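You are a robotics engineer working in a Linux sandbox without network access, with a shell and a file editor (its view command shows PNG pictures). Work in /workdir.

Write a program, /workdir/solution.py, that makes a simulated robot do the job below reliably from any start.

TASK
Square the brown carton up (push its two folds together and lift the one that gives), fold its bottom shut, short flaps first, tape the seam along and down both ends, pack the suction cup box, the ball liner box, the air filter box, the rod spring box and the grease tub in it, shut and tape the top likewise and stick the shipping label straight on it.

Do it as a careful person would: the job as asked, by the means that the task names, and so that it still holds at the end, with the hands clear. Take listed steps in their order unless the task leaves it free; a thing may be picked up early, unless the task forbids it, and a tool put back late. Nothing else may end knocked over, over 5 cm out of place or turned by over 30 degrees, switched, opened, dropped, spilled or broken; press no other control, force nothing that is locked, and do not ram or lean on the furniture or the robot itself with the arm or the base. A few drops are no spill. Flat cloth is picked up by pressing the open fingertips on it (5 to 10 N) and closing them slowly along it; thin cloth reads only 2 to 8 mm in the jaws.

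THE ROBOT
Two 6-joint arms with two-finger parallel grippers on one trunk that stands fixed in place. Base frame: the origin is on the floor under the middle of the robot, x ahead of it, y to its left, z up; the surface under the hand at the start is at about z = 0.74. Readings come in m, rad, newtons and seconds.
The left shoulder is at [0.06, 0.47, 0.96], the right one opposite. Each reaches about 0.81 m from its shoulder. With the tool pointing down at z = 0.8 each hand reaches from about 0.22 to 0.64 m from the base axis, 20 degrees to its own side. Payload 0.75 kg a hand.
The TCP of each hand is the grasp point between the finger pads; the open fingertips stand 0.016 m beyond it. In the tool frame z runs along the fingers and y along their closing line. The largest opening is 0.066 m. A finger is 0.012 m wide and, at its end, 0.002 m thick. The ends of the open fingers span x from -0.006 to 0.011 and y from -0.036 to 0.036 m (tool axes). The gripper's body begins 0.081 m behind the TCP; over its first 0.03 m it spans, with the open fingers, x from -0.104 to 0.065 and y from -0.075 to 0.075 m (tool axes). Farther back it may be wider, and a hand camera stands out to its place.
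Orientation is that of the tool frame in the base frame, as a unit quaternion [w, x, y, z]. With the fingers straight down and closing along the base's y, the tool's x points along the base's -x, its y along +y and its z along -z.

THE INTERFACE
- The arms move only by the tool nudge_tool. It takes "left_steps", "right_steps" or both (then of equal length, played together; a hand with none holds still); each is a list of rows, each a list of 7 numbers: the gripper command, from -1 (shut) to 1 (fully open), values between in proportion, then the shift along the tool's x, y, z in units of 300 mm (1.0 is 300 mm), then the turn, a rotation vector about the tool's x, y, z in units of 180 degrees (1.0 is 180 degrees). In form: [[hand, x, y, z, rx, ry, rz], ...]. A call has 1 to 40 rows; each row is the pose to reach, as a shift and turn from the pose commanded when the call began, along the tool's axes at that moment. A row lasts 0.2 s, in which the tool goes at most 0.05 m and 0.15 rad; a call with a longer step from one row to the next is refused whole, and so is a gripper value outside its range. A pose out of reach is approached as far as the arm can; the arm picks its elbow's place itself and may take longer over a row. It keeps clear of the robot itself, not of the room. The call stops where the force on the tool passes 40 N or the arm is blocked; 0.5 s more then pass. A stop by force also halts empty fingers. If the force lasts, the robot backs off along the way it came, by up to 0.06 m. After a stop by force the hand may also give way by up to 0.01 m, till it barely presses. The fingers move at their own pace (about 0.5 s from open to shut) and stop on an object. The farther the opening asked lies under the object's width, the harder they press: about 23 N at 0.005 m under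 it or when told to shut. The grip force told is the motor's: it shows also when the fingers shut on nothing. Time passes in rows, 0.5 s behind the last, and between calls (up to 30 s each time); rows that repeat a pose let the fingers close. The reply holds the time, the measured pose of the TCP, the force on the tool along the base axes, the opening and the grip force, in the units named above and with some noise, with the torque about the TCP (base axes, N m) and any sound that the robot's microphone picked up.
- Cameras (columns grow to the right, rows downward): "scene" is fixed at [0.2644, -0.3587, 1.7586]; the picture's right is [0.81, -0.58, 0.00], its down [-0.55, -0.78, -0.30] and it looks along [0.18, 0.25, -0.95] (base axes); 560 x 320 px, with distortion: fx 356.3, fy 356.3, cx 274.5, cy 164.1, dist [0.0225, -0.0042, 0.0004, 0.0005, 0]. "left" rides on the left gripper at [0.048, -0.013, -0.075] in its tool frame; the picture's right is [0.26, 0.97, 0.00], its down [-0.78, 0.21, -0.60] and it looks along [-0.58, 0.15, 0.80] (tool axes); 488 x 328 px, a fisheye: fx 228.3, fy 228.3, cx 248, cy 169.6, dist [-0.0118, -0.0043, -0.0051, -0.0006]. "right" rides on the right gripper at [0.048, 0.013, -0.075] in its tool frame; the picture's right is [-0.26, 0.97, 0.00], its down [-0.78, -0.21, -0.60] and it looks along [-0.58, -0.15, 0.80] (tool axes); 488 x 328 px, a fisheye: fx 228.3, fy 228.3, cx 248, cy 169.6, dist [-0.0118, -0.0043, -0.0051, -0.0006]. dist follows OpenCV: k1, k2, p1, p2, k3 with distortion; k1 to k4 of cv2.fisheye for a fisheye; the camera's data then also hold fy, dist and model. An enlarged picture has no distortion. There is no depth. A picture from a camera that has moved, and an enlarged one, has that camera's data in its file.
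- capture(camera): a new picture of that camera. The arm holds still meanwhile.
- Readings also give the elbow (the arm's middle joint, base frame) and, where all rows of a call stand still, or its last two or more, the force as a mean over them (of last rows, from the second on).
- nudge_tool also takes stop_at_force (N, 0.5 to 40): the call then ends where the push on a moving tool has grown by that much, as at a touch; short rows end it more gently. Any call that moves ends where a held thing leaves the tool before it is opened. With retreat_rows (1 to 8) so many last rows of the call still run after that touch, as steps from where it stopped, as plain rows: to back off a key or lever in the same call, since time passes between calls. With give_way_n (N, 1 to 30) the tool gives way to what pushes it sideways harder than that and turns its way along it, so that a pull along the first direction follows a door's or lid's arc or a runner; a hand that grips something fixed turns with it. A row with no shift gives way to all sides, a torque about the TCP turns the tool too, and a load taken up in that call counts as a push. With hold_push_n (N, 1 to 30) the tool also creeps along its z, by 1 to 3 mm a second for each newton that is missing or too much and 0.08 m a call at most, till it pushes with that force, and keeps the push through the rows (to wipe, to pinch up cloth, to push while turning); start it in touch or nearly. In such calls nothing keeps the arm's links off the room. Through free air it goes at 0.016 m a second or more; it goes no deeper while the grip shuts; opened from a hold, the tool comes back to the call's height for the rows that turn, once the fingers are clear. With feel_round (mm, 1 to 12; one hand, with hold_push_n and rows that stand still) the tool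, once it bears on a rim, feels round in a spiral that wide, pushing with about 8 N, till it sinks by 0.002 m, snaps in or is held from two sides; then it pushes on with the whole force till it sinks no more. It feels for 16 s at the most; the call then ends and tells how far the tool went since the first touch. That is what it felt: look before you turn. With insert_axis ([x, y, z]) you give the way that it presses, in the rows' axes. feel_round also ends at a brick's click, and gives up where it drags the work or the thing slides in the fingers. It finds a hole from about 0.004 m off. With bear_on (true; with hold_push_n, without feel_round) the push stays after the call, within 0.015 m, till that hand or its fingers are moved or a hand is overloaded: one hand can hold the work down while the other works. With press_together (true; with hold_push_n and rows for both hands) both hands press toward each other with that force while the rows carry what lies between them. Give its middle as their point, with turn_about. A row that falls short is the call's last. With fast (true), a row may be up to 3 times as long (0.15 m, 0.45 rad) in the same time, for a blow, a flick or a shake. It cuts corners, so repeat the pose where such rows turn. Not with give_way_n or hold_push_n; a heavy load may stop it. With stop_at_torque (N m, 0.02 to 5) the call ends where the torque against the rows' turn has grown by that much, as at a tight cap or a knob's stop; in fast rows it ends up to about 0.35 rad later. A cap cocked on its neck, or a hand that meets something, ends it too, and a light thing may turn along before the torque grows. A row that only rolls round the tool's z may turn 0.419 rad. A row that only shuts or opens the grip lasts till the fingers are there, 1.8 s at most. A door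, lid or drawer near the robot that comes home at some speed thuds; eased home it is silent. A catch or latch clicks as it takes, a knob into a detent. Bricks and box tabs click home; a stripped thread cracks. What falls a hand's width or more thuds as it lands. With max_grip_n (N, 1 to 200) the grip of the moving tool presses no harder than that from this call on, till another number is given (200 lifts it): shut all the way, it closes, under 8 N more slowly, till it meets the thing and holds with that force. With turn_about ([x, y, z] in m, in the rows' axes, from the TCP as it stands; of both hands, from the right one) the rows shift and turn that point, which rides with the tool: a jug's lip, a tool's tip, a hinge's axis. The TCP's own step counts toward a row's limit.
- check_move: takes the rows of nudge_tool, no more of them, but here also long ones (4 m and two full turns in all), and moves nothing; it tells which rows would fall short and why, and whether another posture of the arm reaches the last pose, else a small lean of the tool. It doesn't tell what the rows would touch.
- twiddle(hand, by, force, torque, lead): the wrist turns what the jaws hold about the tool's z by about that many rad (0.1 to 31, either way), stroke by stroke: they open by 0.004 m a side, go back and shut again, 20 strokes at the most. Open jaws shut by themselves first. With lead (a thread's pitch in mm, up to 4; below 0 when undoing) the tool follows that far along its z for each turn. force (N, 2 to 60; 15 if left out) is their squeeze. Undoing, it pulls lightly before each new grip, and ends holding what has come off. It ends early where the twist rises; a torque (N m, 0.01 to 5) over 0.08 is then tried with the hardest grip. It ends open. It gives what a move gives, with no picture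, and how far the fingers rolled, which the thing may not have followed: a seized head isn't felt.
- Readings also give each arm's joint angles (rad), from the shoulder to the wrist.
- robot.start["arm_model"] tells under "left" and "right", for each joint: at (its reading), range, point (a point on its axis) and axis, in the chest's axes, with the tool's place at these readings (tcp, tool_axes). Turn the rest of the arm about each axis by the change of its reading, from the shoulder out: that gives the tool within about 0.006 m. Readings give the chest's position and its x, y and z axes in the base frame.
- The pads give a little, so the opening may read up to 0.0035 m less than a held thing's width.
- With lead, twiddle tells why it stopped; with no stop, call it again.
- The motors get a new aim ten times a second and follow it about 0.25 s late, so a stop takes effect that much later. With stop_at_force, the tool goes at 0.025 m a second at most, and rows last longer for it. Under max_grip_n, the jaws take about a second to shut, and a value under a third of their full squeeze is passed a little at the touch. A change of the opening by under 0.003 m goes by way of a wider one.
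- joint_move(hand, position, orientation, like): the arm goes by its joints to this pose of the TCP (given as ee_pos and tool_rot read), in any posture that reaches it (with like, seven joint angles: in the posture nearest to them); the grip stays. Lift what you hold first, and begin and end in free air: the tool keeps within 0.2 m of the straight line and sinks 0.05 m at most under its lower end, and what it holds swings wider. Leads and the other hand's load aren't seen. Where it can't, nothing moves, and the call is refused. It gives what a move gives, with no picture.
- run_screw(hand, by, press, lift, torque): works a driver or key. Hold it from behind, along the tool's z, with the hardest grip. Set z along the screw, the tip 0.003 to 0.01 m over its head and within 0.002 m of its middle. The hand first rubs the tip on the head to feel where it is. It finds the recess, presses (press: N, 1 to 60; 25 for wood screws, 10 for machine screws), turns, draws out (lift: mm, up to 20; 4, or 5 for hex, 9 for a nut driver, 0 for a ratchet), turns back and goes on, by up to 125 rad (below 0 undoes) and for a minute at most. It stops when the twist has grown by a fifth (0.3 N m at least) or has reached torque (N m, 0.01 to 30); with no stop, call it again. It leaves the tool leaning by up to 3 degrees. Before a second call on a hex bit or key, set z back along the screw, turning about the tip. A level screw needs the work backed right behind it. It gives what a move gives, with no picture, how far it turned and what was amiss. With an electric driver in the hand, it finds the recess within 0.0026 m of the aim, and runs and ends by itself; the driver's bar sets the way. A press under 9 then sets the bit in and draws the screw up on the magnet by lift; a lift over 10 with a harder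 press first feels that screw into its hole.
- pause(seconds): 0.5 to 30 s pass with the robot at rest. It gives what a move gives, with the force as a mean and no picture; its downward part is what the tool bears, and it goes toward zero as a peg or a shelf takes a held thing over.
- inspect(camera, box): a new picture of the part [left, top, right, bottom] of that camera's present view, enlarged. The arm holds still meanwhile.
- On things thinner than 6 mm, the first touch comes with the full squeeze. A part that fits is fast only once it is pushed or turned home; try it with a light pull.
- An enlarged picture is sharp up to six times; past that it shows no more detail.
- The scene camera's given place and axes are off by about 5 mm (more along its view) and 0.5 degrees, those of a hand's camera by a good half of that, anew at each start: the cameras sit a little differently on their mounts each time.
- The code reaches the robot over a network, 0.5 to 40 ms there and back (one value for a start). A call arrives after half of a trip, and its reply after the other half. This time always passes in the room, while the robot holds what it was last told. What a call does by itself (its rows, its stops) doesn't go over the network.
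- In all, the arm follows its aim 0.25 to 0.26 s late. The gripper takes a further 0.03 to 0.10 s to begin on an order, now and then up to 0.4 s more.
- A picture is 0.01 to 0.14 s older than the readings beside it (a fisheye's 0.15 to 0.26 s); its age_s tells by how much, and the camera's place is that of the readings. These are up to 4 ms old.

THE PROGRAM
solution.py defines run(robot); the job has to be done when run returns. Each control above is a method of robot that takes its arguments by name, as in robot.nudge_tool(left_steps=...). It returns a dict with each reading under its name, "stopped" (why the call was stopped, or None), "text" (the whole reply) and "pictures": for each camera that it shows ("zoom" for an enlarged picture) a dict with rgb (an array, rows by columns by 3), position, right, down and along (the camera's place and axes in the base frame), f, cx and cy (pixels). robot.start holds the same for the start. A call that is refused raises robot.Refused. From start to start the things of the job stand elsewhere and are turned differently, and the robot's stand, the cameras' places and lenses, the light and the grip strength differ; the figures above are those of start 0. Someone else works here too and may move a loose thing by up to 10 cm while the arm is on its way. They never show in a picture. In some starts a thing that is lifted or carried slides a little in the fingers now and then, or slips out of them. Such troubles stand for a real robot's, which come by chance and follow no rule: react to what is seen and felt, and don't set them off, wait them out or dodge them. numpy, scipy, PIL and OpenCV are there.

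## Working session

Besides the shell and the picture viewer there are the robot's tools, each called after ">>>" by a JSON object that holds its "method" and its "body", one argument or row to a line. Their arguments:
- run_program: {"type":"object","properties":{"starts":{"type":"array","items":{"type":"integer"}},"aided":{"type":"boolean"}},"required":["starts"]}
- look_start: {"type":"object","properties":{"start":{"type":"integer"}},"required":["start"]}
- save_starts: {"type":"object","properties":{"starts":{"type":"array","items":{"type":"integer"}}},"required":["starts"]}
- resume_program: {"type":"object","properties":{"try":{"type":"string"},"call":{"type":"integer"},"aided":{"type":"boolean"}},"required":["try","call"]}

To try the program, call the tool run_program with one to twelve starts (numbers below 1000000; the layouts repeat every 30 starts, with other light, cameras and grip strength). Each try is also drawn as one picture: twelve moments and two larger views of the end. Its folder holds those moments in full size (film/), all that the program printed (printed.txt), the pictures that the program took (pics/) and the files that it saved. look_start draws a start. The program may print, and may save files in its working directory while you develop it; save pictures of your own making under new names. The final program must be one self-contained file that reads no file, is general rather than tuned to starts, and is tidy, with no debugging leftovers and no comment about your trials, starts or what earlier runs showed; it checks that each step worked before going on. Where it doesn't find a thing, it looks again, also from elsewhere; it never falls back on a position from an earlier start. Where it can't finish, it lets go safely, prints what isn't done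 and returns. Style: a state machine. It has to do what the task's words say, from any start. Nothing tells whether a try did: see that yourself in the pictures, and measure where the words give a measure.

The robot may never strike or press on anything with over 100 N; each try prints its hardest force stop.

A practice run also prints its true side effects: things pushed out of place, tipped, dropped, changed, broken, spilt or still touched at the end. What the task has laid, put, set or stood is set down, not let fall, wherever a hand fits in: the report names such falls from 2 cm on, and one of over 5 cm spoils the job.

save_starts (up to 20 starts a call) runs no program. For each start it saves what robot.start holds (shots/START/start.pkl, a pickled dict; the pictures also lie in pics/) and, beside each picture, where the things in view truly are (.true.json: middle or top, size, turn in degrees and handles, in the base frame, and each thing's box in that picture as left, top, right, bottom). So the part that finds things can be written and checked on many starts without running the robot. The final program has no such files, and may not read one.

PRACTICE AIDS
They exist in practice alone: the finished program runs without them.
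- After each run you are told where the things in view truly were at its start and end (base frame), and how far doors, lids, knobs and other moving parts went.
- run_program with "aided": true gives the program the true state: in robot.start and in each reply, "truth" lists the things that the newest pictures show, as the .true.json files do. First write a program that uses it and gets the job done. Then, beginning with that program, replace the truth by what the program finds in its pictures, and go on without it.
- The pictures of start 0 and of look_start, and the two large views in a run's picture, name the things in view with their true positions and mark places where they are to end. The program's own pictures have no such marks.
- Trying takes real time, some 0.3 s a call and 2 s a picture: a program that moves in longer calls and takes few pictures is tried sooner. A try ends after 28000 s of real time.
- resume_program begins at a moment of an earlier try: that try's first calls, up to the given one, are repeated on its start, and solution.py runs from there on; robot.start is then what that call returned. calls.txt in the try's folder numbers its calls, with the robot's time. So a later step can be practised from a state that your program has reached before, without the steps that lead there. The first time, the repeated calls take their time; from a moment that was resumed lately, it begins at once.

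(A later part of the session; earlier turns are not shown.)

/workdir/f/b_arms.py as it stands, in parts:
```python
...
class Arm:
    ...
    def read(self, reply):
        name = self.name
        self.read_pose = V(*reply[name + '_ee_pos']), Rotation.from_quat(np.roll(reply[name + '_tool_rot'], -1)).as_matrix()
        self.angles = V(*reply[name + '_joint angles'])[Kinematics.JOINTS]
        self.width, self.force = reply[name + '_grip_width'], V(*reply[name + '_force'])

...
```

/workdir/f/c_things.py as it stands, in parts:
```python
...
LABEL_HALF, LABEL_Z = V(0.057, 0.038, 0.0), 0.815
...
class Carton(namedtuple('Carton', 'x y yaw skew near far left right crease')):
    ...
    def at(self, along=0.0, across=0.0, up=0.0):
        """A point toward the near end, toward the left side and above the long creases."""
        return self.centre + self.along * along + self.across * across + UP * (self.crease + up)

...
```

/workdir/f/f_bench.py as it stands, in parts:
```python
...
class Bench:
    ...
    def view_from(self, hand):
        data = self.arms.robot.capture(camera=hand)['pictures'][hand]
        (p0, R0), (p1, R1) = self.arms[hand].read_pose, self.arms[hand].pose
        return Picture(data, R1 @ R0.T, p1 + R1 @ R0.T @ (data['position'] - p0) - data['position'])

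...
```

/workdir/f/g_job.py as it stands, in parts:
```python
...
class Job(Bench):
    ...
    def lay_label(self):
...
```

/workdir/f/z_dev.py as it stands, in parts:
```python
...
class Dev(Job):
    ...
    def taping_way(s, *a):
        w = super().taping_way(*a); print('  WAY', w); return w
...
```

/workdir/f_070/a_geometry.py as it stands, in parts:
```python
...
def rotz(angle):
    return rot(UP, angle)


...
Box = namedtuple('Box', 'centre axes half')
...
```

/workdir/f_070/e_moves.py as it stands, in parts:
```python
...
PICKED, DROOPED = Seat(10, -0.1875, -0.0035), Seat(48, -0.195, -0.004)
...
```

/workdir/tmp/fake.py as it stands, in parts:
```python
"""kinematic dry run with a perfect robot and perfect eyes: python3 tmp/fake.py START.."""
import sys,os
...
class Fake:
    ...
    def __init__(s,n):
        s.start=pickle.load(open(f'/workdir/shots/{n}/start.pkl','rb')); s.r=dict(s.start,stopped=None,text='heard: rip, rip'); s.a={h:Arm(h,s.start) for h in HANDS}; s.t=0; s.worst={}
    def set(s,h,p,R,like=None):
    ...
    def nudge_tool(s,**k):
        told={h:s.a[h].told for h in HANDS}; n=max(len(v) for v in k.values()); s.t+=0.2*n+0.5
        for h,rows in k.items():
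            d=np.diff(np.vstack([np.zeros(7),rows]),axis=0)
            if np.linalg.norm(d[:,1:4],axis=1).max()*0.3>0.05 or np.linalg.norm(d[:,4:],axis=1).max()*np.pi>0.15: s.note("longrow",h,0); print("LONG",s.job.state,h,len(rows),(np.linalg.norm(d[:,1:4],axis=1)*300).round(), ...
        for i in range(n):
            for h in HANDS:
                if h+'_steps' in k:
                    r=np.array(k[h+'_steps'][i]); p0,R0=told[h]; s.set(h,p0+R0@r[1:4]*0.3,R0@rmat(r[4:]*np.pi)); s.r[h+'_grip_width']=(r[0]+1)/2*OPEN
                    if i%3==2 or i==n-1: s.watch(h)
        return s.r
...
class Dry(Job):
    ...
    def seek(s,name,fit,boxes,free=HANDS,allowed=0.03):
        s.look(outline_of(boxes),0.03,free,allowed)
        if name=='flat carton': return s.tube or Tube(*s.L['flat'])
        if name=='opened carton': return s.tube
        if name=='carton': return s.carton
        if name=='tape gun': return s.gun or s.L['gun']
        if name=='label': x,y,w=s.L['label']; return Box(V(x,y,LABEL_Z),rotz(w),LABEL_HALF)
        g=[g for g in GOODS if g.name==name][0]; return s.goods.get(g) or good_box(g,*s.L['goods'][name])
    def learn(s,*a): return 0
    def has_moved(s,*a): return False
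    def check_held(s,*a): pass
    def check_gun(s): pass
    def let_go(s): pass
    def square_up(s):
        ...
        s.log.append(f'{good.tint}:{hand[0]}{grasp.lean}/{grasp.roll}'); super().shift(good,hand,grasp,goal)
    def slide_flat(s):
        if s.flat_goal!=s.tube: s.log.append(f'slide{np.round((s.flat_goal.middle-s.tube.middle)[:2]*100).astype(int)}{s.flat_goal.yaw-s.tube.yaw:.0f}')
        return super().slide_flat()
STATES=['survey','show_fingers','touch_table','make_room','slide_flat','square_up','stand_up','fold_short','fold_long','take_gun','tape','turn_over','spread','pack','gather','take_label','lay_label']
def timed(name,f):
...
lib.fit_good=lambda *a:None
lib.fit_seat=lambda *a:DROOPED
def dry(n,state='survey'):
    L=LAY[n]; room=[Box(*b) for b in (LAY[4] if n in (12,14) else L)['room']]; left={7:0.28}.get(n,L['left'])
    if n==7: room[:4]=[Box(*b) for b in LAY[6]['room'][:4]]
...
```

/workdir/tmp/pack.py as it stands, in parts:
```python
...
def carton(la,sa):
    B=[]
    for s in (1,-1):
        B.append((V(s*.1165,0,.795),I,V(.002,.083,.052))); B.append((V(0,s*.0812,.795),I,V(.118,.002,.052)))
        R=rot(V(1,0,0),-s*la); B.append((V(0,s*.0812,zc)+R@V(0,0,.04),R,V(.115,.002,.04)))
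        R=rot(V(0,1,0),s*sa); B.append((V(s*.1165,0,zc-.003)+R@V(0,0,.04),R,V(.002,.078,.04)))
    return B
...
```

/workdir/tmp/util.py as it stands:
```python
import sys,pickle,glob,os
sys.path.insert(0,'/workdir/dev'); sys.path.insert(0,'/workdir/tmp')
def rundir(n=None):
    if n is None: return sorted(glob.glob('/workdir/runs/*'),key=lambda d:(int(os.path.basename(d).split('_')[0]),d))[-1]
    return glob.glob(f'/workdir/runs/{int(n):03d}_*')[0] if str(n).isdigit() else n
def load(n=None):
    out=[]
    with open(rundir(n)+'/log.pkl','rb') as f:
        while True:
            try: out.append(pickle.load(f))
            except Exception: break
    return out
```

```bash
cd /workdir; cat f/e_moves.py
```

```text
# ---------------------------------------------------------------- the hands' work, as lists of strokes

Stroke = namedtuple('Stroke', 'speed ways hold may_stop check', defaults=[False, None])
POINT = V(0, 0, TIP[2])
OUTSIDE = HALF_LENGTH + CARD / 2
TUBE_SLIDE, TUBE_REST = 0.122, 84       # how far squaring slides the carton, and the angle that it springs back to
SHORT_REST, SPREAD_REST = 68, -63       # where flaps come to rest after being bent right in or right out
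SHUT_REST, GATHERED_REST = 53, -16      # where long flaps do after being shut, or being pushed back from outside


def stroke(speed, hold=0, **ways):
    return Stroke(speed, {hand: [way] if isinstance(way, tuple) else way for hand, way in ways.items()}, hold)


def together(speed, pairs, hold=0):
    return stroke(speed, hold, left=[pair[0] for pair in pairs], right=[pair[1] for pair in pairs])


def home(part):
    """The same stroke, where meeting a firm stop is as good as getting to its end."""
    return part._replace(may_stop=True)


def on_flap(part, hand):
    """The same stroke, after which a hand has to have a flap between its fingers."""
    return part._replace(check=(lambda arms: arms[hand].width > 0.001, 'the fingers have missed the flap'))


def on_ends(part):
    """The same stroke, after which the carton has to be between the hands."""
    return part._replace(check=(lambda arms: norm(arms.left.tip - arms.right.tip) > 0.227, 'the carton is not between the hands'))


def on_top(part, hand, carton):
    """The same stroke, after which a hand has to rest on the shut flaps."""
    return part._replace(check=(lambda arms: -0.008 < arms[hand].tip[2] - carton.crease < 0.016, 'the flaps do not lie shut'))


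def keys_of(strokes, hand):
    return [key for part in strokes for key in part.ways.get(hand, [])]


def mix(start, end, share):
    """A carton or tube part of the way from one place to another."""
    return end._replace(x=start.x + share * (end.x - start.x), y=start.y + share * (end.y - start.y),
                        yaw=start.yaw + share * wrap(end.yaw - start.yaw))


def dragging(flat, goal, shoulders):
    """Both hands press on the flat carton and slide it."""
    def both(share, up, press=0, pull=0):
        tube, keys = mix(flat, goal, share), []
        for along, shoulder in zip((0.03, 0.3), shoulders):
            aside = 0.085 * (norm((shoulder - flat.fold - flat.along * along) * FLAT) > 0.68) * np.sign(cross(flat.along, shoulder - flat.fold)[2])
            start, end, now = (place.fold + rotz(place.yaw) @ V(along, aside, 0) for place in (flat, goal, tube))
            toward = (shoulder - start) * FLAT
            R = leaning(toward, np.interp(norm(toward), (0.5, 0.72), (5, 45)), toward)
            keys.append((*tip_at(now + UP * (0.009 + up), R, 0), pull * (end - start) / max(norm(end - start), 0.015) - press * UP))
        return keys

    return [together(0.1, [both(0, 0.08), both(0, 0.015)]), together(0.03, [both(0, -0.001), both(0, -0.001, 7)], 1),
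            together(0.06, [both(share, -0.001, 7, 4) for share in np.linspace(0.25, 1, 4)], 2),
            together(0.02, [both(1, 0), both(1, 0.008)]), together(0.1, [both(1, 0.08)])]


def fold_key(flat, hand, along, up, lean=None, push=0, press=0, tip=TIP):
    """An open hand beside a fold of the flat carton, pushing toward the other fold and pressing down."""
    toward = flat.along * (1 if hand == 'right' else -1)
    if lean is None:
        lean = 8 if hand == 'right' else 27
    return (*tip_at(flat.fold + flat.along * along + UP * up, leaning(toward, lean, toward), OPEN, tip), -push * toward - press * UP)


def beside_folds(flat, up):
    return [fold_key(flat, 'left', -0.016, up), fold_key(flat, 'right', 0.409, up)]


def squeezing(flat, floors, push, lift):
    """The left hand stops its fold on the table while the right one pushes the other in and lifts it."""
    return [fold_key(flat, 'left', -0.003, floors[0] - 0.002, push=push, press=5),
            fold_key(flat, 'right', 0.396 - 0.15 * lift, floors[1] + lift, push=push)]


def raising_walls(flat, floors=(0, 0)):
    """The right hand takes the rising fold up and well past square, so that it springs back square."""
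    def slide(angle):
        return TUBE_SLIDE * (cosd(45) - cosd(np.clip(angle, 45, 105))) / (cosd(45) - cosd(105))

    def behind(angle, push):
        if angle <= 45:
            return squeezing(flat, floors, push, 0)[0]
        up = np.interp(angle, (50, 70, 90), (0.009, 0.018, 0.025))
        return fold_key(flat, 'left', slide(angle) + (up - 0.007) * cosd(angle) / sind(angle), up,
                        np.interp(angle, (50, 70, 105), (27, 33, 58)), push)

    def corner(angle, overlap, press, push=0):
        return fold_key(flat, 'right', slide(angle) - overlap + 0.232 + 0.16 * cosd(angle), 0.004 + 0.16 * sind(angle) - press,
                        np.interp(angle, (30, 60, 100), (8, 0, -32)), push, tip=V(-0.005, 0, 0))

    def both(angle):
        push = np.interp(angle, (30, 60, 105), (13, 7, 3))
        return behind(angle, push), corner(angle, 0.003, np.interp(angle, (80, 105), (0, 0.006)), push)

    p, R, *_ = behind(105, 0)
    return [together(0.04, [both(angle) for angle in (32, 45, 52, 60, 70, 80, 90, 100, 105)], 1),
            stroke(0.06, left=[(p - flat.along * back + UP * up, R) for back, up in ((0.03, 0.015), (0.07, 0.04), (0.14, 0.08))],
                   right=[corner(angle, 0.008, 0.007) for angle in (112, 118, 122)]),
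            home(stroke(0.03, 2, right=[corner(angle, 0.004, 0.007) for angle in (128, 135)])),
            stroke(0.04, right=[corner(angle, 0, -0.002) for angle in range(124, 79, -11)]),
            stroke(0.08, right=corner(80, -0.02, -0.052))]


def opened(flat):
    return Tube(*(flat.fold + flat.along * TUBE_SLIDE)[:2].tolist(), flat.yaw, TUBE_REST)


def standing(tube, goal):
    """Both hands squeeze the tube by its ends and tip it up, so that its bottom flaps point upward."""
    def both(share, z, tilt, gap=-0.004):
        along = heading(tube.yaw + share * wrap(goal.yaw + 180 - tube.yaw))
        centre = (tube.middle + share * (goal.centre - tube.middle)) * FLAT + UP * z
        keys = []
        for inward, turn, cone, opening in ((along, tilt, 30, OPEN), (-along, 0.15 * tilt - 12, 27, 0)):
            side = rot(-along, turn) @ UP
            R = frame(inward * cosd(cone) - side * sind(cone), -side)
            keys.append((*tip_at(centre - inward * (OUTSIDE + gap), R, opening, POINT), inward * 8 * (gap < 0)))
        return keys

    low, high = tube.middle[2], TABLE + FLAT_HALF[1]
    carry = [both(share, np.interp(share, (0.15, 0.45, 0.8, 1), (low + 0.04, 0.91, 0.91, high + 0.015)),
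                  -45 + 90 * (share - 0.15) / 0.85) for share in np.linspace(0.15, 1, 7)]
    return [together(0.1, [both(0, low + 0.08, -45, 0.035), both(0, low, -45, 0.025)]), 
            on_ends(together(0.03, [both(0, low, -45, 0), both(0, low, -45)], 1)),
            together(0.08, carry), on_ends(together(0.03, [both(1, high, 45)], 1)),
            together(0.04, [both(1, high, 45, 0), both(1, high, 45, 0.025)]), together(0.1, [both(1, high + 0.08, 30, 0.04)])]


def folding_short(carton):
    """Both short flaps are pushed in at once, as far as they go."""
    def both(angle, gap=0.0, up=0.0):
        keys = []
        for side, leans, aside in (('near', (35, 30, 28), 0.12), ('far', (22, 15, 12), 0.22)):
            out = carton.hinge(side)[1]
            z = -(UP + out * math.tan(math.radians(np.interp(angle, (0, 90, 135), leans))) - carton.across * aside)
            reach = np.interp(angle, (0, 90, 140), (0.06, 0.055, 0.06))
            point = carton.on_flap(side, angle, reach, 0.004 + gap) + carton.across * 0.015 + UP * up
            keys.append(tip_at(point, frame(z, -carton.across), 0))
        return keys

    start = min(carton.near, carton.far)
    return [together(0.1, [both(start, 0.02, 0.05), both(start, 0.02)]),
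            together(0.05, [both(angle) for angle in np.linspace(start, 115, 9)]), home(together(0.05, [both(130), both(145)], 2)),
            together(0.05, [both(angle) for angle in (110, 85, 60)]), together(0.1, [both(45, 0.02, 0.05)])]


def pulling(carton, goal):
    """The right hand pinches the right long flap and slides the carton by it."""
    def pinch(share, reach, opening):
        place = mix(carton, goal, share)
        return tip_at(place.on_flap('right', carton.right, reach), leaning(place.across, carton.right, place.along), opening)

    return [stroke(0.08, right=[pinch(0, 0.12, 0.05), pinch(0, 0.046, 0.05)]), on_flap(stroke(0.1, 4, right=pinch(0, 0.046, 0)), 'right'),
            stroke(0.07, 2, right=[pinch(share, 0.048, 0) for share in np.linspace(0, 1, 7)]),
            stroke(0.1, 2, right=pinch(1, 0.048, 0.04)), stroke(0.1, right=pinch(1, 0.125, 0.04))]


def flap_pinch(carton, side, angle, opening, back=0.0, press=0.0):
    """The left hand at the near end of a long flap."""
    hinge, out, _ = carton.hinge(side)
    turn = rot(cross(out, UP), angle)
    return tip_at(hinge - UP * press + turn @ (carton.along * (0.089 + back) + UP * (0.05 + 0.3 * back)),
                  turn @ leaning(carton.along, 66, carton.along), opening)


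def flap_press(carton, across, up, opening):
    """The right hand's fingertips on the long flaps."""
    return tip_at(carton.at(-0.03, across, CARD / 2 + up), leaning(carton.along, 0, carton.along), opening)


def folding_left(carton):
    """The right hand holds the short flaps down and the left one pinches the left flap; it folds it; the right hand takes it over."""
    def pinch(angle, opening=0.0, back=0.0, press=0.0):
        return flap_pinch(carton, 'left', angle, opening, back, press)

    t, start = carton.along, carton.left
    R = rot(t, -20) @ leaning(-t, 28, -carton.across)
    wedge = tip_at(carton.at(0.055, 0.008, -0.012), R, OPEN, TIP + LEFT * math.copysign(0.034, R[:, 1] @ t))
    out = [(wedge[0] + unit(UP * 0.88 - t * 0.47) * away, R) for away in (0.035, 0.12)]
    return ([stroke(0.08, left=[raised(pinch(start, 0.052, 0.076), 0.02), pinch(start, 0.052, 0.056)],
                    right=[raised(wedge, 0.14), raised(wedge, 0.05)]),
             stroke(0.04, 1, left=pinch(start, 0.052), right=wedge), on_flap(stroke(0.1, 4, left=pinch(start)), 'left')],
            [stroke(0.04, 1, left=[pinch(angle, press=0.004) for angle in np.linspace(start, 52, 7)])],
            [stroke(0.04, left=pinch(55, press=0.004), right=out[0]), stroke(0.12, right=out[1]),
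             stroke(0.1, 1, left=[pinch(angle, press=0.004) for angle in (60, 70, 78)], right=flap_press(carton, 0.028, 0.09, 0)),
             stroke(0.12, right=flap_press(carton, 0.028, 0.025, 0)), stroke(0.03, 1, right=flap_press(carton, 0.028, 0.003, 0)),
             stroke(0.1, 2, left=pinch(78, 0.012)), stroke(0.05, left=pinch(78, 0.012, 0.056)),
             on_top(stroke(0.03, 1, right=flap_press(carton, 0.028, -0.012, 0)), 'right', carton),
             stroke(0.12, left=pinch(40, 0.04, 0.07))])


def folding_right(carton, held):
    """The left hand pinches the right flap; it folds it; the right hand leaves the left flap, where it was held, to take both."""
    def pinch(angle, opening=0.0, back=0.0, press=0.0):
        return flap_pinch(carton, 'right', angle, opening, back, press)

    start, landing = carton.right, ((0.02, 0.048), (0.016, 0.03), (0.004, 0.015), (0, 0.003))
    return ([stroke(0.1, left=pinch(start, 0.052, 0.066)), stroke(0.05, 1, left=pinch(start, 0.052)),
             on_flap(stroke(0.1, 4, left=pinch(start)), 'left')],
            [stroke(0.04, 1, left=[pinch(angle, press=0.004) for angle in np.linspace(start, 76, 9)])],
            [stroke(0.05, right=[raised(held, 0.024), flap_press(carton, 0.042, 0.05, 0)]),
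             stroke(0.1, 2, right=flap_press(carton, 0.042, 0.05, OPEN)),
             stroke(0.04, 1, right=[flap_press(carton, across, up, OPEN) for across, up in landing]),
             stroke(0.1, 2, left=pinch(78, 0.012)), stroke(0.05, left=pinch(78, 0.012, 0.056)),
             on_top(stroke(0.03, 1, right=flap_press(carton, 0, -0.018, OPEN)), 'right', carton),
             stroke(0.12, left=raised(pinch(60, 0.012, 0.096), 0.05))])


def pressing(carton, across, depth, opening):
    """The right hand comes down on flaps that stand half shut."""
    return [stroke(0.1, 1, right=[flap_press(carton, across, up, opening) for up in (0.1, 0.06)]),
            on_top(stroke(0.035, 1, right=flap_press(carton, across, -depth, opening)), 'right', carton)]


def straddling(carton):
    """The left hand presses both long flaps down at the near end."""
    key = tip_at(carton.at(0.07, 0, CARD / 2), leaning(carton.along, 35, carton.along), OPEN)
    return [stroke(0.1, 1, left=[(key[0] + carton.along * 0.04 + UP * 0.07, *key[1:]), raised(key, 0.018)]),
            on_top(stroke(0.03, 1, left=raised(key, -0.022)), 'left', carton)]


def carrying(keys, carton, goal):
    """Both hands, at these keys on the carton, slide it to a goal."""
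    def moved(share):
        place = mix(carton, goal, share)
        turn = rotz(place.yaw - carton.yaw)
        return [(place.centre + turn @ (p - carton.centre), turn @ R) for p, R in keys]

    return [together(0.025, [moved(0.5), moved(1)], 2)]


def steadying(carton, lean):
    """The left hand presses on the left flap, out of the gun's way."""
    toward = carton.across * cosd(40) + carton.along * sind(40)
    key = tip_at(carton.at(0, 0.05, CARD / 2), leaning(toward, lean, toward), 0)
    return [stroke(0.1, left=[raised(key, 0.08), raised(key, 0.02)]), stroke(0.03, 1, left=raised(key, -0.025))]


class Seat(namedtuple('Seat', 'droop along across')):
    """How the gun sits in the right hand: it swings about the pads till its handle bears on the hand."""

    def tool(self, p, R):
        """The tool's pose for a pose of the gun."""
        return p + R @ V(self.along, 0.035, self.across), R @ frame(V(sind(self.droop), 0, -cosd(self.droop)), AHEAD)

    def gun(self, p, R):
        offset, turn = self.tool(np.zeros(3), np.eye(3))
        return p - R @ turn.T @ offset, R @ turn.T


PICKED, DROOPED = Seat(10, -0.1875, -0.0035), Seat(48, -0.195, -0.004)


def fit_seat(picture, tool):
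    """The gun's seat in a hand that has this pose, or None."""
    def score(x):
        p, R = Seat(*x).gun(*tool)
        return picture.support(*roll_lines(p, R, picture.eye), 1.5).mean() + gun_match(picture, p, R, GUN_LOOKS[2:])

    starts = itertools.product(range(12, 67, 2), (-0.203, -0.195, -0.187, -0.179), (-0.009, -0.003, 0.003))
    best = climb(score, max(starts, key=score), V(0.5, 0.001, 0.001))
    return Seat(*best.tolist()) if score(best) > 0.7 else None


def gun_arc(gun, angle, turn):
    """The hand on the handle, when the gun is tipped up on its head by an angle."""
    p, R = PICKED.tool(*gun)
    head = (gun[0] + gun[1] @ V(0.0105, 0.034, 0)) * FLAT + UP * (TABLE + 0.003)
    return head + rot(gun[1][:, 1], angle) @ (p - head), rotz(turn) @ R


def gun_upright(point, travel, lean):
    """The pose of the gun with its roller on a point and its handle leaning the way that it travels."""
    u, v = -travel * sind(lean) - UP * cosd(lean), -travel * cosd(lean) + UP * sind(lean)
    return point, np.column_stack([u, v, cross(u, v)])


def taping(carton, seat, tilt, extra=0):
    """The roller's way: up the far end; onto the top; along the rest of it; down the near end and off.

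    tilt is the gun's lean at the far end, and extra is how much harder than usual it presses.
    """
    def roller(speed, *places):
        return stroke(speed, 1, right=[(*seat.tool(*gun_upright(carton.at(along, 0, CARD / 2 + up), t, lean)), 0,
                                        (push + extra) * way if push else 0 * way) for along, up, lean, push, way in places])

    t, wall, top = carton.along, OUTSIDE + ROLLER_RADIUS, ROLLER_RADIUS - 0.008
    steep, low = (82, -0.058) if carton.crease == Carton.ON_FLAPS else (72, -0.054)
    return ([roller(0.1, (-0.153, 0.05, 14, 0, t), (-0.153, 0.015, 14, 0, t), (-0.15, -0.056, tilt, 0, t)),
             roller(0.03, (0.002 - wall, -0.056, tilt, 0, t), (0.01 - wall, -0.056, tilt, 8, t)),
             roller(0.012, (0.01 - wall, -0.03, tilt + 1, 8, t), (0.01 - wall, -0.005, tilt + 6, 8, t))],
            [roller(0.012, (0.008 - wall, 0.002, tilt + 8, 5, unit(t - UP)), (0.004 - OUTSIDE, top, 14, 5, -UP)),
             roller(0.02, (-0.04, top, 16, 6, -UP))],
            [roller(0.025, (0.04, top, 28, 5, -UP), (OUTSIDE - 0.005, top, 46, 2, -UP))],
            [roller(0.04, (OUTSIDE + 0.01, top, 50, 0, t), (OUTSIDE + 0.04, 0.004, 66, 0, t), (OUTSIDE + 0.038, -0.005, steep, 0, t)),
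             roller(0.03, (wall - 0.018, -0.005, steep, 2, -t)), roller(0.012, (wall - 0.018, low, steep, 2, -t)),
             roller(0.05, (wall + 0.008, low, steep, 0, t), (OUTSIDE + 0.035, 0, 70, 0, t), (OUTSIDE + 0.04, 0.06, 55, 0, t)),
             roller(0.1, (0, 0.12, 25, 0, t))])


def turning_over(carton, goal):
    """Both hands squeeze the carton by its ends; the right one turns it half round about the left fingertips."""
    def both(place, z, turn, gap, cone):
        t = place.along
        side, cone = rot(t, -turn) @ UP, cone * cosd(turn)
        behind = heading(np.interp(place.yaw, (118, 140), (148, 158)))
        return [tip_at(place.centre + t * (OUTSIDE + gap) + UP * z, leaning(behind, 60, -UP), 0),
                tip_at(place.centre - t * (OUTSIDE + gap) + UP * z, frame(t * cosd(cone) - side * sind(cone), side), OPEN)]

    low, high, top = 0.809, 0.855, 0.925
    middle = mix(carton, goal, 0.5)._replace(yaw=118)
    return [together(0.1, [both(carton, high + 0.075, 0, 0.016, 80), both(carton, high, 0, 0.018, 65)]),
            on_ends(together(0.03, [both(carton, high, 0, -0.012, 65)], 1)),
            together(0.06, [both(carton, high + 0.02, 0, -0.012, 65), both(middle._replace(yaw=125), top - 0.03, 0, -0.012, 50),
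                            both(middle, top, 10, -0.012, 40)]),
            together(0.08, [both(middle, top, turn, -0.012, 38) for turn in range(20, 181, 10)]),
            together(0.06, [both(mix(middle, goal, 0.5), top - 0.03, 180, -0.012, 40), both(goal, low + 0.03, 180, -0.012, 42)]),
            on_ends(together(0.03, [both(goal, low - 0.002, 180, -0.012, 42)], 1)), together(0.04, [both(goal, low, 180, 0.02, 42)]),
            together(0.12, [both(goal, low + 0.12, 180, 0.03, 50)])]


def spreading(carton):
    """Both long flaps are bent right out, to let the hand into the carton."""
    def both(angle, reach=0.055, gap=0.0):
        t, m, lean = carton.along, carton.across, np.interp(-angle, (0, 90), (25, 20))
        return [tip_at(carton.on_flap(side, angle, reach, -0.005 - gap) + t * 0.06, R, 0)
                for side, R in (('left', leaning(m + 1.2 * t, lean + 15, t)), ('right', leaning(-m, lean, -m)))]

    start = min(carton.left, carton.right, 0)
    return [together(0.08, [both(start, 0.125, 0.01), both(start, 0.1, 0.022), both(start, gap=0.022)]),
            together(0.045, [both(angle) for angle in np.linspace(start, -110, 8)]), home(together(0.045, [both(-122), both(-135)], 2)),
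            together(0.05, [both(angle) for angle in (-110, -85, -60, -40)]),
            together(0.1, [[raised(key, 0.08) for key in both(-40)]])]


def gathering(carton):
    """Both long flaps are pushed back past upright."""
    def both(angle, reach=None):
        t, m = carton.along, carton.across
        reach = reach or np.interp(angle, (-80, -50, 0), (0.08, 0.065, 0.055))
        return [tip_at(carton.on_flap('left', angle, reach, 0.004) + t * 0.085,
                       leaning(0.35 * m + t, np.interp(angle, (-50, 30), (66, 55)), t), 0),
                tip_at(carton.on_flap('right', angle, reach, 0.004) + t * 0.065,
                       leaning(-m, np.interp(angle, (-60, 0), (28, 22)), -m), OPEN)]

    return [together(0.08, [[raised(key, 0.1) for key in both(-85, 0.105)], both(-85, 0.105)]),
            together(0.045, [both(angle) for angle in range(-80, 26, 15)], 2), together(0.05, [both(0), both(-30)]),
            together(0.1, [[raised(key, 0.08) for key in both(-45, 0.07)]])]


Grasp = namedtuple('Grasp', 'turn lean roll')


def good_key(box, grasp):
    """The hand round the upper part of a good, closing across its width."""
    R = box.axes @ rotz(grasp.turn) @ rot(AHEAD, grasp.roll) @ rot(LEFT, grasp.lean) @ np.diag([-1., 1., -1.])
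    return box.centre + UP * (box.half[2] - 0.002 - 0.008 * (1 - cosd(grasp.lean))), R


def label_key(point, ahead, swing, opening):
    """The left hand with its fingers one over the other, pointing a little below level and swung about their closing line."""
    return tip_at(point, frame(ahead * cosd(26) - UP * sind(26), cross(ahead, UP)) @ rot(LEFT, swing), opening)


def peeling(label, swing):
    """The left hand pinches the label's free end and draws it off the feeder."""
    def key(along, up, opening):
        return label_key(label.centre + label.axes[:, 0] * (along - LABEL_HALF[0]) + UP * up, label.axes[:, 0], swing, opening)

    return [stroke(0.12, left=[key(-0.06, 0.09, 0.03), key(-0.04, 0.005, 0.03)]), stroke(0.04, 1, left=key(0.012, 0, 0.03)),
            stroke(0.1, 4, left=key(0.012, 0, 0)), stroke(0.035, left=[key(-0.04, 0.01, 0), key(-0.11, 0.04, 0)]),
            stroke(0.08, left=key(-0.11, 0.15, 0))]


def dabbing(point, along):
    """The right hand presses on a point of the label and leaves it again."""
    key = tip_at(point, leaning(-along, 12, along), 0.04)
    return [stroke(0.08, right=[raised(key, 0.05), raised(key, 0.012)]), stroke(0.03, 2, right=raised(key, -0.011)),
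            stroke(0.06, right=raised(key, 0.05))]


def labelling(carton, swing):
    """The left hand lays the label on the left flap; it lets go while the right one holds the label down."""
    def hold(along, up, opening=0):
        return label_key(carton.at(along - 0.009, LABEL_HALF[1], up), -carton.along, swing, opening)

    far, middle = (dabbing(carton.at(along, LABEL_HALF[1]), carton.along) for along in (-0.042, -0.008))
    return ([stroke(0.08, left=[hold(0.024, 0.12), hold(0.024, 0.075)]),
             stroke(0.03, 1, left=[hold(0.026, 0.058), hold(0.037, 0.035), hold(0.043, 0.013)])],
            [*far, *middle[:2], stroke(0.1, 2, left=hold(0.043, 0.015, 0.008)), stroke(0.03, left=hold(0.08, 0.026, 0.008)),
             stroke(0.1, left=hold(0.14, 0.14, 0.008)), middle[2]])
```

```bash
cd /workdir; python3 - <<'E'
s=open('tmp/fake.py').read()
s=s.replace("n=max(len(v) for v in k.values()); s.t+=0.2*n+0.5","k.pop('max_grip_n',0); n=max(len(v) for v in k.values()); s.t+=0.2*n+0.5")
s=s.replace("text='heard: rip, rip'","text='heard: '+', '.join(['rip']*10)")
s=s.replace("""    def has_moved(s,*a): return False
""","""    def view_from(s,h): return None
    def correction(s,*a): return np.zeros(3)
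    def play(s,strokes): super().play([k._replace(check=None) for k in strokes])
""")
s=s.replace("def let_go(s): pass","def let_go(s,hands): pass")
s=s.replace("'fold_long',","'fold_left','fold_right','hold_flaps','press_label',")
s=s.replace("lib.fit_seat=lambda *a:DROOPED","lib.fit_seat=lambda *a:DROOPED\nlib.gun_shift=lambda *a:None\nlib.fit_label=lambda *a:None")
s=s.replace("        if name=='label': x,y,w","        if name=='label' and s.state=='press_label': return Box(s.carton.at()+s.carton.across*0.03,rotz(s.carton.yaw),LABEL_HALF)\n        if name=='label': x,y,w")
s=s.replace("    def slide_flat(s):","    def taping_way(s,*a):\n        w=super().taping_way(*a); s.log.append(f'way{w}'); return w\n    def lay_label(s):\n        s.log.append(f'lab{s.label_grip}'); return super().lay_label()\n    def slide_flat(s):")
open('tmp/fake.py','w').write(s)
E
cat tmp/lib.py; nproc; time python3 tmp/fake.py 1
```

```text
import sys,glob,time,pickle; sys.path.insert(0,'/workdir/tmp')
from util import load,rundir
exec(compile(''.join(open(f).read() for f in sorted(glob.glob('/workdir/f/[a-y]_*.py'))),'/workdir/tmp/all.py','exec'))
open('/workdir/tmp/all.py','w').write(''.join(open(f).read() for f in sorted(glob.glob('/workdir/f/[a-y]_*.py'))))
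np.set_printoptions(precision=3,suppress=True,linewidth=200)
class Stub:
    def __init__(s,st): s.start=st
def draw(pic,P,col=(0,255,0),im=None):
    im=pic.data['rgb'][...,::-1].copy() if im is None else im
    for u,v in (pic.project(P) if P.shape[1]==3 else P): cv2.circle(im,(int(round(u)),int(round(v))),1,col,-1)
    return im
def mont(ims,cols=3,size=(560,320)):
    ims=[cv2.resize(i,size) for i in ims]
    while len(ims)%cols: ims.append(ims[0]*0)
    cv2.imwrite('/workdir/tmp/a.png',np.vstack([np.hstack(ims[i:i+cols]) for i in range(0,len(ims),cols)]))
2
--- 1 pack: there is no way to bring the rod spring box over
Not done: the job stopped at "pack" on the carton's top.
   t 724 blue:l-15/0 slide[0 0]-5 way(0, 55) way(0, 55) teal:l0/0 green:l0/0 blue:l0/0 | cpu {'make_room': 3, 'pack': 6} 19
    square_up.goods.l=-9
real	0m19.200s
user	0m19.088s
sys	0m0.044s
```

```bash
cd /workdir; (python3 tmp/fake.py 0 2 3 4 5 6 7 8 9 10 11 12 13 14 15 > tmp/fa.txt 2>&1 &) ; python3 tmp/fake.py 16 17 18 19 20 21 22 23 24 25 26 27 28 29 > tmp/fb.txt 2>&1; sleep 20; cat tmp/fa.txt tmp/fb.txt | cut -c1-260
```

```text
--- 0 The carton is packed, taped and labelled.
   t 1102 blue:l-15/0 slide[-3  0]-10 way(0, 55) way(0, 55) teal:l0/0 green:l0/0 blue:l15/0 red:l0/0 yellow:l0/0 way(0, 55) way(0, 55) lab(0, -1, -1) | cpu {'pack': 8} 23
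    fold_leftT.room.l=-1 tapeT.room.r=-0
--- 2 pack: there is no way to bring the air filter box over
Not done: the job stopped at "pack" on the carton's top.
   t 654 teal:l0/0 yellow:l-15/0 slide[-3  0]0 way(0, 55) way(0, 55) teal:l0/0 green:l0/0 | cpu {'make_room': 9, 'pack': 5} 23
    square_up.goods.l=-9
--- 3 The carton is packed, taped and labelled.
   t 1095 red:l0/0 yellow:r-30/0 blue:r-42/0 slide[0 2]-15 way(0, 55) way(0, 55) green:l0/0 red:l0/0 way(0, 55) way(0, 55) lab(0, -1, -1) | cpu {'make_room': 5, 'tape': 4, 'pack': 9} 29
    square_up.goods.l=-5 fold_leftT.room.l=-1 tapeT.room.r=-0
--- 4 make_room: there is no way to move the rod spring box
Not done: the job stopped at "make_room" on the carton's bottom.
   t 185 teal:l0/0 yellow:r-42/0 | cpu {'make_room': 7} 11
--- 5 The carton is packed, taped and labelled.
   t 1089 teal:l0/0 yellow:r-30/0 way(0, 55) way(0, 55) teal:l0/0 green:l0/0 blue:l-42/0 red:l0/0 way(0, 55) way(0, 55) lab(0, -1, -1) | cpu {'make_room': 7, 'tape': 3, 'pack': 8} 28
    fold_leftT.room.l=-1 tapeT.room.r=-0
--- 6 The carton is packed, taped and labelled.
   t 1086 slide[-9 -6]-5 way(0, 55) way(0, 55) teal:l-15/0 green:l0/0 blue:l15/0 red:l-42/0 yellow:l0/0 way(0, 55) way(0, 55) lab(0, -1, -1) | cpu {'tape': 4, 'pack': 9} 26
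    slide_flat.goods.l=4 square_up.goods.l=-3 stand_up.room.r=-5 fold_leftT.room.l=-1 tapeT.room.r=-0
--- 7 The carton is packed, taped and labelled.
   t 1139 yellow:l0/0 blue:r-52/0 slide[0 0]-5 way(0, 55) way(0, 55) teal:l15/0 green:l0/0 red:l0/0 yellow:l0/0 way(0, 55) way(0, 55) lab(0, -1, -1) | cpu {'make_room': 7, 'tape': 4, 'pack': 9} 33
    fold_leftT.room.l=-1 tapeT.room.r=-0
--- 8 The carton is packed, taped and labelled.
   t 1073 slide[-4  0]-15 way(0, 55) way(0, 55) teal:l0/0 green:l0/0 blue:l-42/0 red:l-15/0 yellow:l-30/0 way(0, 55) way(0, 55) lab(0, -1, -1) | cpu {'tape': 3, 'pack': 10} 27
    square_up.goods.l=-2 fold_leftT.room.l=-1 tapeT.room.r=-0
--- 9 The carton is packed, taped and labelled.
   t 1092 slide[-6 -3]0 way(0, 55) way(0, 55) teal:l0/0 green:l0/0 blue:l15/0 red:l0/0 yellow:l0/0 way(0, 55) way(0, 55) lab(0, -1, -1) | cpu {'tape': 4, 'pack': 9} 27
    square_up.goods.l=-5 fold_leftT.room.l=-1 tapeT.room.r=-0
--- 10 The carton is packed, taped and labelled.
   t 1088 slide[-3 -2]-5 way(0, 55) way(0, 55) green:l0/0 blue:l0/0 red:l0/0 yellow:l-15/0 way(0, 55) way(0, 55) lab(0, -1, -1) | cpu {'pack': 9} 23
    fold_leftT.room.l=-1 tapeT.room.r=-0
--- 11 The carton is packed, taped and labelled.
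   t 1092 slide[-12   0]0 way(0, 55) way(0, 55) teal:l0/0 green:l0/0 blue:l-15/0 red:l0/0 yellow:l-15/0 way(0, 55) way(0, 55) lab(30, 1, 1) | cpu {'pack': 8} 22
    fold_leftT.room.l=-1 tapeT.room.r=-0 take_labelT.feeder.l=3
--- 12 The carton is packed, taped and labelled.
   t 1170 green:r30/0 blue:l15/0 red:r0/0 slide[-2  2]0 way(0, 55) way(0, 55) teal:l0/0 blue:l0/0 yellow:l0/0 way(0, 55) way(0, 55) lab(30, 1, 1) | cpu {'make_room': 4, 'tape': 3, 'pack': 5} 23
    fold_leftT.room.l=-1 tapeT.room.r=-0 take_labelT.feeder.l=3
--- 13 The carton is packed, taped and labelled.
   t 1080 yellow:l-15/0 red:r-52/0 slide[-3  3]-5 way(0, 55) way(0, 55) teal:l0/0 green:l0/0 blue:l15/0 yellow:l0/0 way(0, 55) way(0, 55) lab(0, -1, -1) | cpu {'make_room': 6, 'tape': 3, 'pack': 6} 24
    square_up.goods.l=-4 fold_leftT.room.l=-1 tapeT.room.r=-0
--- 14 --- 16 The carton is packed, taped and labelled.
   t 1117 teal:l0/0 yellow:r0/0 slide[-6  2]25 way(0, 55) way(0, 55) teal:l0/0 green:l0/0 blue:l0/0 red:l0/0 way(0, 55) way(0, 55) lab(0, -1, -1) | cpu {'make_room': 6, 'tape': 3, 'pack': 7} 26
    square_up.goods.l=-8 fold_leftT.room.l=-1 tapeT.room.r=-0
--- 17 The carton is packed, taped and labelled.
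   t 1112 green:l0/0 slide[0 6]0 way(0, 55) way(0, 55) green:l15/0 blue:l-15/0 red:l0/0 yellow:l0/0 way(0, 55) way(0, 55) lab(0, -1, -1) | cpu {'make_room': 4, 'tape': 4, 'pack': 9} 29
    square_up.gun.r=4 stand_up.gun.r=-2 fold_leftT.room.l=-1 tapeT.room.r=-0
--- 18 stand_up: there is no free way for the right hand
Not done: the job stopped at "stand_up" on the carton's bottom.
   t 203 slide[-2  2]0 | cpu {'show_fingers': 3} 7
    square_up.goods.l=-9
--- 19 The carton is packed, taped and labelled.
   t 1091 slide[-4  0]0 way(0, 55) way(0, 55) teal:l0/0 green:l0/0 blue:l0/0 red:l15/0 yellow:l0/0 way(0, 55) way(0, 55) lab(0, -1, -1) | cpu {'tape': 4, 'pack': 10} 27
    square_up.goods.l=-3 fold_leftT.room.l=-1 tapeT.room.r=-0
--- 20 The carton is packed, taped and labelled.
   t 1064 slide[-9 -1]-10 way(0, 55) way(0, 55) teal:l0/0 green:l0/0 blue:l0/0 red:l0/0 yellow:l-15/0 way(0, 55) way(0, 55) lab(0, -1, -1) | cpu {'tape': 3, 'pack': 9} 24
    square_up.goods.l=-8 fold_leftT.room.l=-1 tapeT.room.r=-0
--- 21 The carton is packed, taped and labelled.
   t 1125 red:l0/0 slide[-9  6]5 way(0, 55) way(0, 55) teal:l0/-12 green:l0/0 blue:l0/0 red:l0/0 yellow:l0/0 way(0, 55) way(0, 55) lab(0, -1, -1) | cpu {'make_room': 5, 'tape': 4, 'pack': 9} 30
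    square_up.gun.r=4 stand_up.gun.r=-0 fold_leftT.room.l=-1 tapeT.room.r=-0
--- 22 pack: there is no way to bring the rod spring box over
Not done: the job stopped at "pack" on the carton's top.
   t 695 teal:l0/0 slide[0 6]0 way(0, 55) way(0, 55) teal:l15/0 green:l0/0 blue:l0/0 | cpu {'make_room': 6, 'pack': 7} 23
    stand_up.gun.r=-6
--- 23 The carton is packed, taped and labelled.
   t 1099 teal:l15/0 red:l0/0 slide[-2  3]-10 way(0, 55) way(0, 55) teal:l0/0 green:l0/0 blue:l0/0 red:l0/0 way(0, 55) way(0, 55) lab(40, 1, 1) | cpu {'make_room': 7, 'tape': 3, 'pack': 8} 31
    stand_up.gun.r=-7 fold_leftT.room.l=-1 tapeT.room.r=-0 take_labelT.feeder.l=2
--- 24 make_room: there is no place to open the carton
Not done: the job stopped at "make_room" on the carton's bottom.
   t 88  | cpu {'make_room': 3} 6
--- 25 The carton is packed, taped and labelled.
   t 1145 blue:l0/0 yellow:r30/0 slide[-4  0]0 way(0, 55) way(0, 55) teal:l0/0 green:l-15/0 blue:l0/0 red:l0/0 way(0, 55) way(0, 55) lab(0, -1, -1) | cpu {'make_room': 5, 'tape': 3, 'pack': 8} 29
    square_up.goods.l=-4 fold_leftT.room.l=-1 tapeT.room.r=-0
--- 26 The carton is packed, taped and labelled.
   t 1095 teal:l0/0 yellow:r-42/0 slide[-4  3]5 way(0, 55) way(0, 55) teal:l0/0 green:l0/0 blue:l0/12 red:l15/0 way(0, 55) way(0, 55) lab(0, -1, -1) | cpu {'make_room': 5, 'tape': 3, 'pack': 6} 24
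    square_up.goods.l=-4 fold_leftT.room.l=-1 tapeT.room.r=-0
--- 27 The carton is packed, taped and labelled.
   t 1048 red:l0/0 slide[-2  3]-10 way(0, 55) way(0, 55) green:l0/0 blue:l0/0 red:l0/0 yellow:l0/0 way(0, 55) way(0, 55) lab(0, -1, -1) | cpu {'make_room': 3, 'pack': 8} 23
    square_up.goods.l=-8 stand_up.gun.r=-5 fold_leftT.room.l=-1 tapeT.room.r=-0
--- 28 The carton is packed, taped and labelled.
   t 1079 teal:l0/0 slide[0 4]0 way(0, 55) way(0, 55) teal:l0/0 green:l0/0 blue:l0/0 red:l0/0 yellow:l15/0 way(0, 55) way(0, 55) lab(-10, -1, -1) | cpu {'make_room': 5, 'pack': 8} 25
    square_up.gun.r=3 stand_up.gun.r=-1 fold_leftT.room.l=-1 tapeT.room.r=-0
--- 29 The carton is packed, taped and labelled.
   t 1053 slide[-9  0]-10 way(0, 55) way(0, 55) green:l0/0 blue:l0/0 red:l0/0 yellow:l0/0 way(0, 55) way(0, 55) lab(30, 1, 1) | cpu {'pack': 7} 21
    square_up.goods.l=0 fold_leftT.room.l=-1 tapeT.room.r=-0 take_labelT.feeder.l=3
```

```bash
cd /workdir; cat f/c_things.py; cat tmp/g2.py tmp/off.py
```

```text
# ---------------------------------------------------------------- the things of the job

HALF_LENGTH, HALF_WIDTH, CARD, FLAP = 0.1165, 0.0812, 0.004, 0.08
SIDES = ('near', 'far', 'left', 'right')
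FLAT_HALF = V(0.1955, 0.132, 0.005)
LABEL_HALF, LABEL_Z = V(0.057, 0.038, 0.0), 0.815
FEEDER = block((-0.04, 0.088), (-0.062, 0.062), (TABLE - LABEL_Z, 0))     # in the label's frame
BOARD_SLOPE = 40

# size and slot are in mm; a slot is x, y and turn in the carton, and the tool's two leans there
Good = namedtuple('Good', 'name tint size slot')
GOODS = [Good('suction cup box', 'teal', (55, 55, 40), (-72, 3, 0, 22, 0)),
         Good('ball liner box', 'green', (60, 40, 30), (60, -27, 180, 18, 10)),
         Good('air filter box', 'blue', (62, 42, 40), (-3, 29, 0, -6, 10)),
         Good('rod spring box', 'red', (62, 40, 28), (71, 26, 180, 20, -10)),
         Good('grease tub', 'yellow', (51, 51, 38), (-8, -28, 0, -20, -10))]
TUB = GOODS[-1]


def drum(centre, radius, low, high, taper=1.0):
    """Points round both ends of an upright cylinder or cone."""
    ring = radius * np.array([heading(angle) for angle in range(0, 360, 12)])
    return np.vstack([V(*centre, low) + taper * ring, V(*centre, high) + ring])


def good_box(good, x, y, yaw, floor=TABLE):
    return Box(V(x, y, floor + good.size[2] / 2000), rotz(yaw), V(*good.size) / 2000)


def good_shape(good, box):
    if good == TUB:
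        return drum(box.centre[:2], box.half[0], box.centre[2] - box.half[2], box.centre[2] + box.half[2], 0.86)
    return corners(box)


# The tape gun's frame: from the middle of the roller, x from the handle to the head, z along the roller.
ROLL, ROLL_RADIUS, ROLLER_RADIUS, GUN_Z = V(-0.1075, 0.061, 0), 0.055, 0.0123, 0.7725
HANDLE = block((-0.2955, -0.1665), (0.0232, 0.0448), (-0.02, 0.0145))
GUN_BOXES = [HANDLE, block((-0.034, 0.013), (-0.013, 0.028), (-0.03, 0.025)), block((-0.19, -0.02), (0.0, 0.07), (-0.0325, -0.025)),
             *(Box(ROLL, rotz(angle), V(0.053, 0.022, 0.028)) for angle in range(0, 180, 45))]
GUN_LOOKS = [('red', drum(ROLL[:2], 0.0365, 0.0255, 0.026)), ('dark', drum((0, 0), ROLLER_RADIUS, 0.012, 0.024)),
             ('red', corners(Box(HANDLE.centre, HANDLE.axes, HANDLE.half - V(0.001, 0.001, 0.004)))),
             ('tape', drum(ROLL[:2], ROLL_RADIUS, -0.024, 0.0245))]


class Carton(namedtuple('Carton', 'x y yaw skew near far left right crease')):
    """The standing carton. yaw points to its near end; the upper flaps' angles count inward from upright.

    crease is the height of the long flaps' creases: it stands on its lower flaps or on its taped bottom.
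    """
    ON_FLAPS, ON_BOTTOM = 0.922, 0.846

    @property
    def centre(self):
        return V(self.x, self.y, 0)

    @property
    def along(self):
        return heading(self.yaw)

    @property
    def across(self):
        return heading(self.yaw - 90)

    def at(self, along=0.0, across=0.0, up=0.0):
        """A point toward the near end, toward the left side and above the long creases."""
        return self.centre + self.along * along + self.across * across + UP * (self.crease + up)

    def hinge(self, side):
        """The middle of a side's upper crease, the side's outward direction and its half length."""
        ends = heading(self.yaw - 90 + self.skew)
        sign = 1 if side in ('near', 'left') else -1
        if side in ('near', 'far'):
            return self.at(sign * HALF_LENGTH, up=-CARD), sign * cross(UP, ends), HALF_WIDTH
        return self.at() + sign * HALF_WIDTH * ends, sign * self.across, HALF_LENGTH

    def on_flap(self, side, angle, reach, gap=0.0):
        """A point off a flap's middle plane, on its outer side, when the flap stands at this angle."""
        hinge, out, _ = self.hinge(side)
        return hinge + (UP * cosd(angle) - out * sind(angle)) * reach + (out * cosd(angle) + UP * sind(angle)) * gap

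    def flap(self, side):
        angle, (hinge, out, half) = getattr(self, side), self.hinge(side)
        return Box(self.on_flap(side, angle, FLAP / 2), frame(self.on_flap(side, angle, 1) - hinge, cross(UP, out)),
                   V(half - 0.003, CARD / 2, FLAP / 2))

    def wall(self, side):
        hinge, out, half = self.hinge(side)
        height = hinge[2] - TABLE
        return Box(hinge - UP * height / 2, frame(UP, cross(UP, out)), V(half + 0.001, CARD / 2, height / 2))

    def boxes(self):
        return [self.flap(side) for side in SIDES] + [self.wall(side) for side in SIDES]

    def bulk(self):
        """The same with the inside filled."""
        height = self.crease - TABLE
        return self.boxes() + [Box(self.at(up=-height / 2), rotz(self.yaw), V(HALF_LENGTH, HALF_WIDTH, height / 2))]


class Tube(namedtuple('Tube', 'x y yaw angle')):
    """The carton lying on a long side. (x, y) is its left fold, yaw points to the right one, angle is how far it is open."""

    @property
    def fold(self):
        return V(self.x, self.y, TABLE)

    @property
    def along(self):
        return heading(self.yaw)

    @property
    def middle(self):
        return self.fold + self.along * (CARD / 2 + HALF_LENGTH + HALF_WIDTH * cosd(self.angle)) + UP * (
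            CARD / 2 + HALF_WIDTH * sind(self.angle))

    def boxes(self):
        rise, depth = self.along * cosd(self.angle) + UP * sind(self.angle), cross(UP, self.along)
        return [Box(self.middle + sign * away, frame(run, depth), V(reach, CARD / 2, half))
                for away, run, reach, half in ((rise * HALF_WIDTH, self.along, 0.132, HALF_LENGTH),
                                               (self.along * HALF_LENGTH, rise, 0.128, HALF_WIDTH)) for sign in (1, -1)]
from off import *
ims=[]
for run,lo,hi in (('070_start8',192,213),('070_start0',208,213),('070_start1',220,230),('070_start10',599,622)):
    J,L=restore(run,lo+1)
    for k in range(lo+1,hi):
        if L[k][0]=='inspect':
            J,_=restore(run,k); g=fit_gun(zoom(J,L,k)) or g
        if L[k][0]=='capture':
            J,_=restore(run,k-1); data=L[k][2]['pictures']['right']; arm=J.arms.right
            (p0,R0),(p1,R1)=arm.read_pose,arm.pose
            P=Picture(data,R1@R0.T,p1+R1@R0.T@(data['position']-p0)-data['position'])
            p,R=g; shape=p+GUN_LOOKS[0][1]@R.T
            uv=P.project(shape); inside=np.vstack([uv.mean(0)+s*(uv-uv.mean(0)) for s in (.3,.5,.7)])
            seen=sample(P.free*(1-P.tint('dark')),inside)>.5
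            print(run,k,seen.mean(),sample(P.tint('red'),inside)[seen].mean())
            ims.append(draw(P,inside,p+skin(HANDLE,0.01)@R.T,scale=1)); break
cv2.imwrite('a.png',np.vstack([np.hstack(ims[:2]),np.hstack(ims[2:4])]))
"""offline: J,L=restore('067_start9', call) gives a Dev job with the readings of that call"""
import sys,os,glob,pickle,zlib
os.environ['OMP_NUM_THREADS']=os.environ['OPENBLAS_NUM_THREADS']='1'
src=''.join(open(f).read() for f in sorted(glob.glob('/workdir/f/[a-z]_*.py')))
exec(compile(src,'all','exec'),globals())
from util import load
_logs={}
class Stub:
    start=None; truth={}; n=0; now={}
def restore(run,call):
    d=glob.glob(f'/workdir/runs/{run}')[0]
    if d not in _logs: _logs[d]=load(d)
    L=_logs[d]; n=max(k for k in (int(os.path.basename(f)[3:-4]) for f in glob.glob(d+'/ck_*.bin')) if k<=call)
    ck=pickle.loads(zlib.decompress(open(f'{d}/ck_{n}.bin','rb').read()))
    J=Dev(Stub(),ck); J.state=ck['state']; base=ck['n']-(n if os.path.exists(d+'/ck_0.bin') else 0)
    first=min(int(os.path.basename(f)[3:-4]) for f in glob.glob(d+'/ck_*.bin')); L=[None]*first+L
    for k in range(call,max(first-1,call-30),-1):
        if 'left_ee_pos' in L[k][2]:
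            for h in HANDS: J.arms[h].read(L[k][2]); J.arms[h].aim=J.arms[h].angles+J.arms[h].offsets
            break
    return J,L
def zoom(J,L,call,masked=True): return J.shown(L[call][2]['pictures']['zoom'],masked)
def truth(L,call): return {t['name']:t for t in L[call][2].get('truth') or []}
def draw(P,*pointsets,scale=1.5):
    im=cv2.resize(P.data['rgb'][...,::-1].copy(),None,fx=scale,fy=scale)
    for pts,c in zip(pointsets,[(255,0,255),(255,255,0),(0,255,0),(0,255,255)]*3):
        uv=pts if pts.shape[1]==2 else P.project(pts)
        for u in uv*scale: cv2.circle(im,tuple(int(round(a)) for a in u),1,c,-1)
    return im
```

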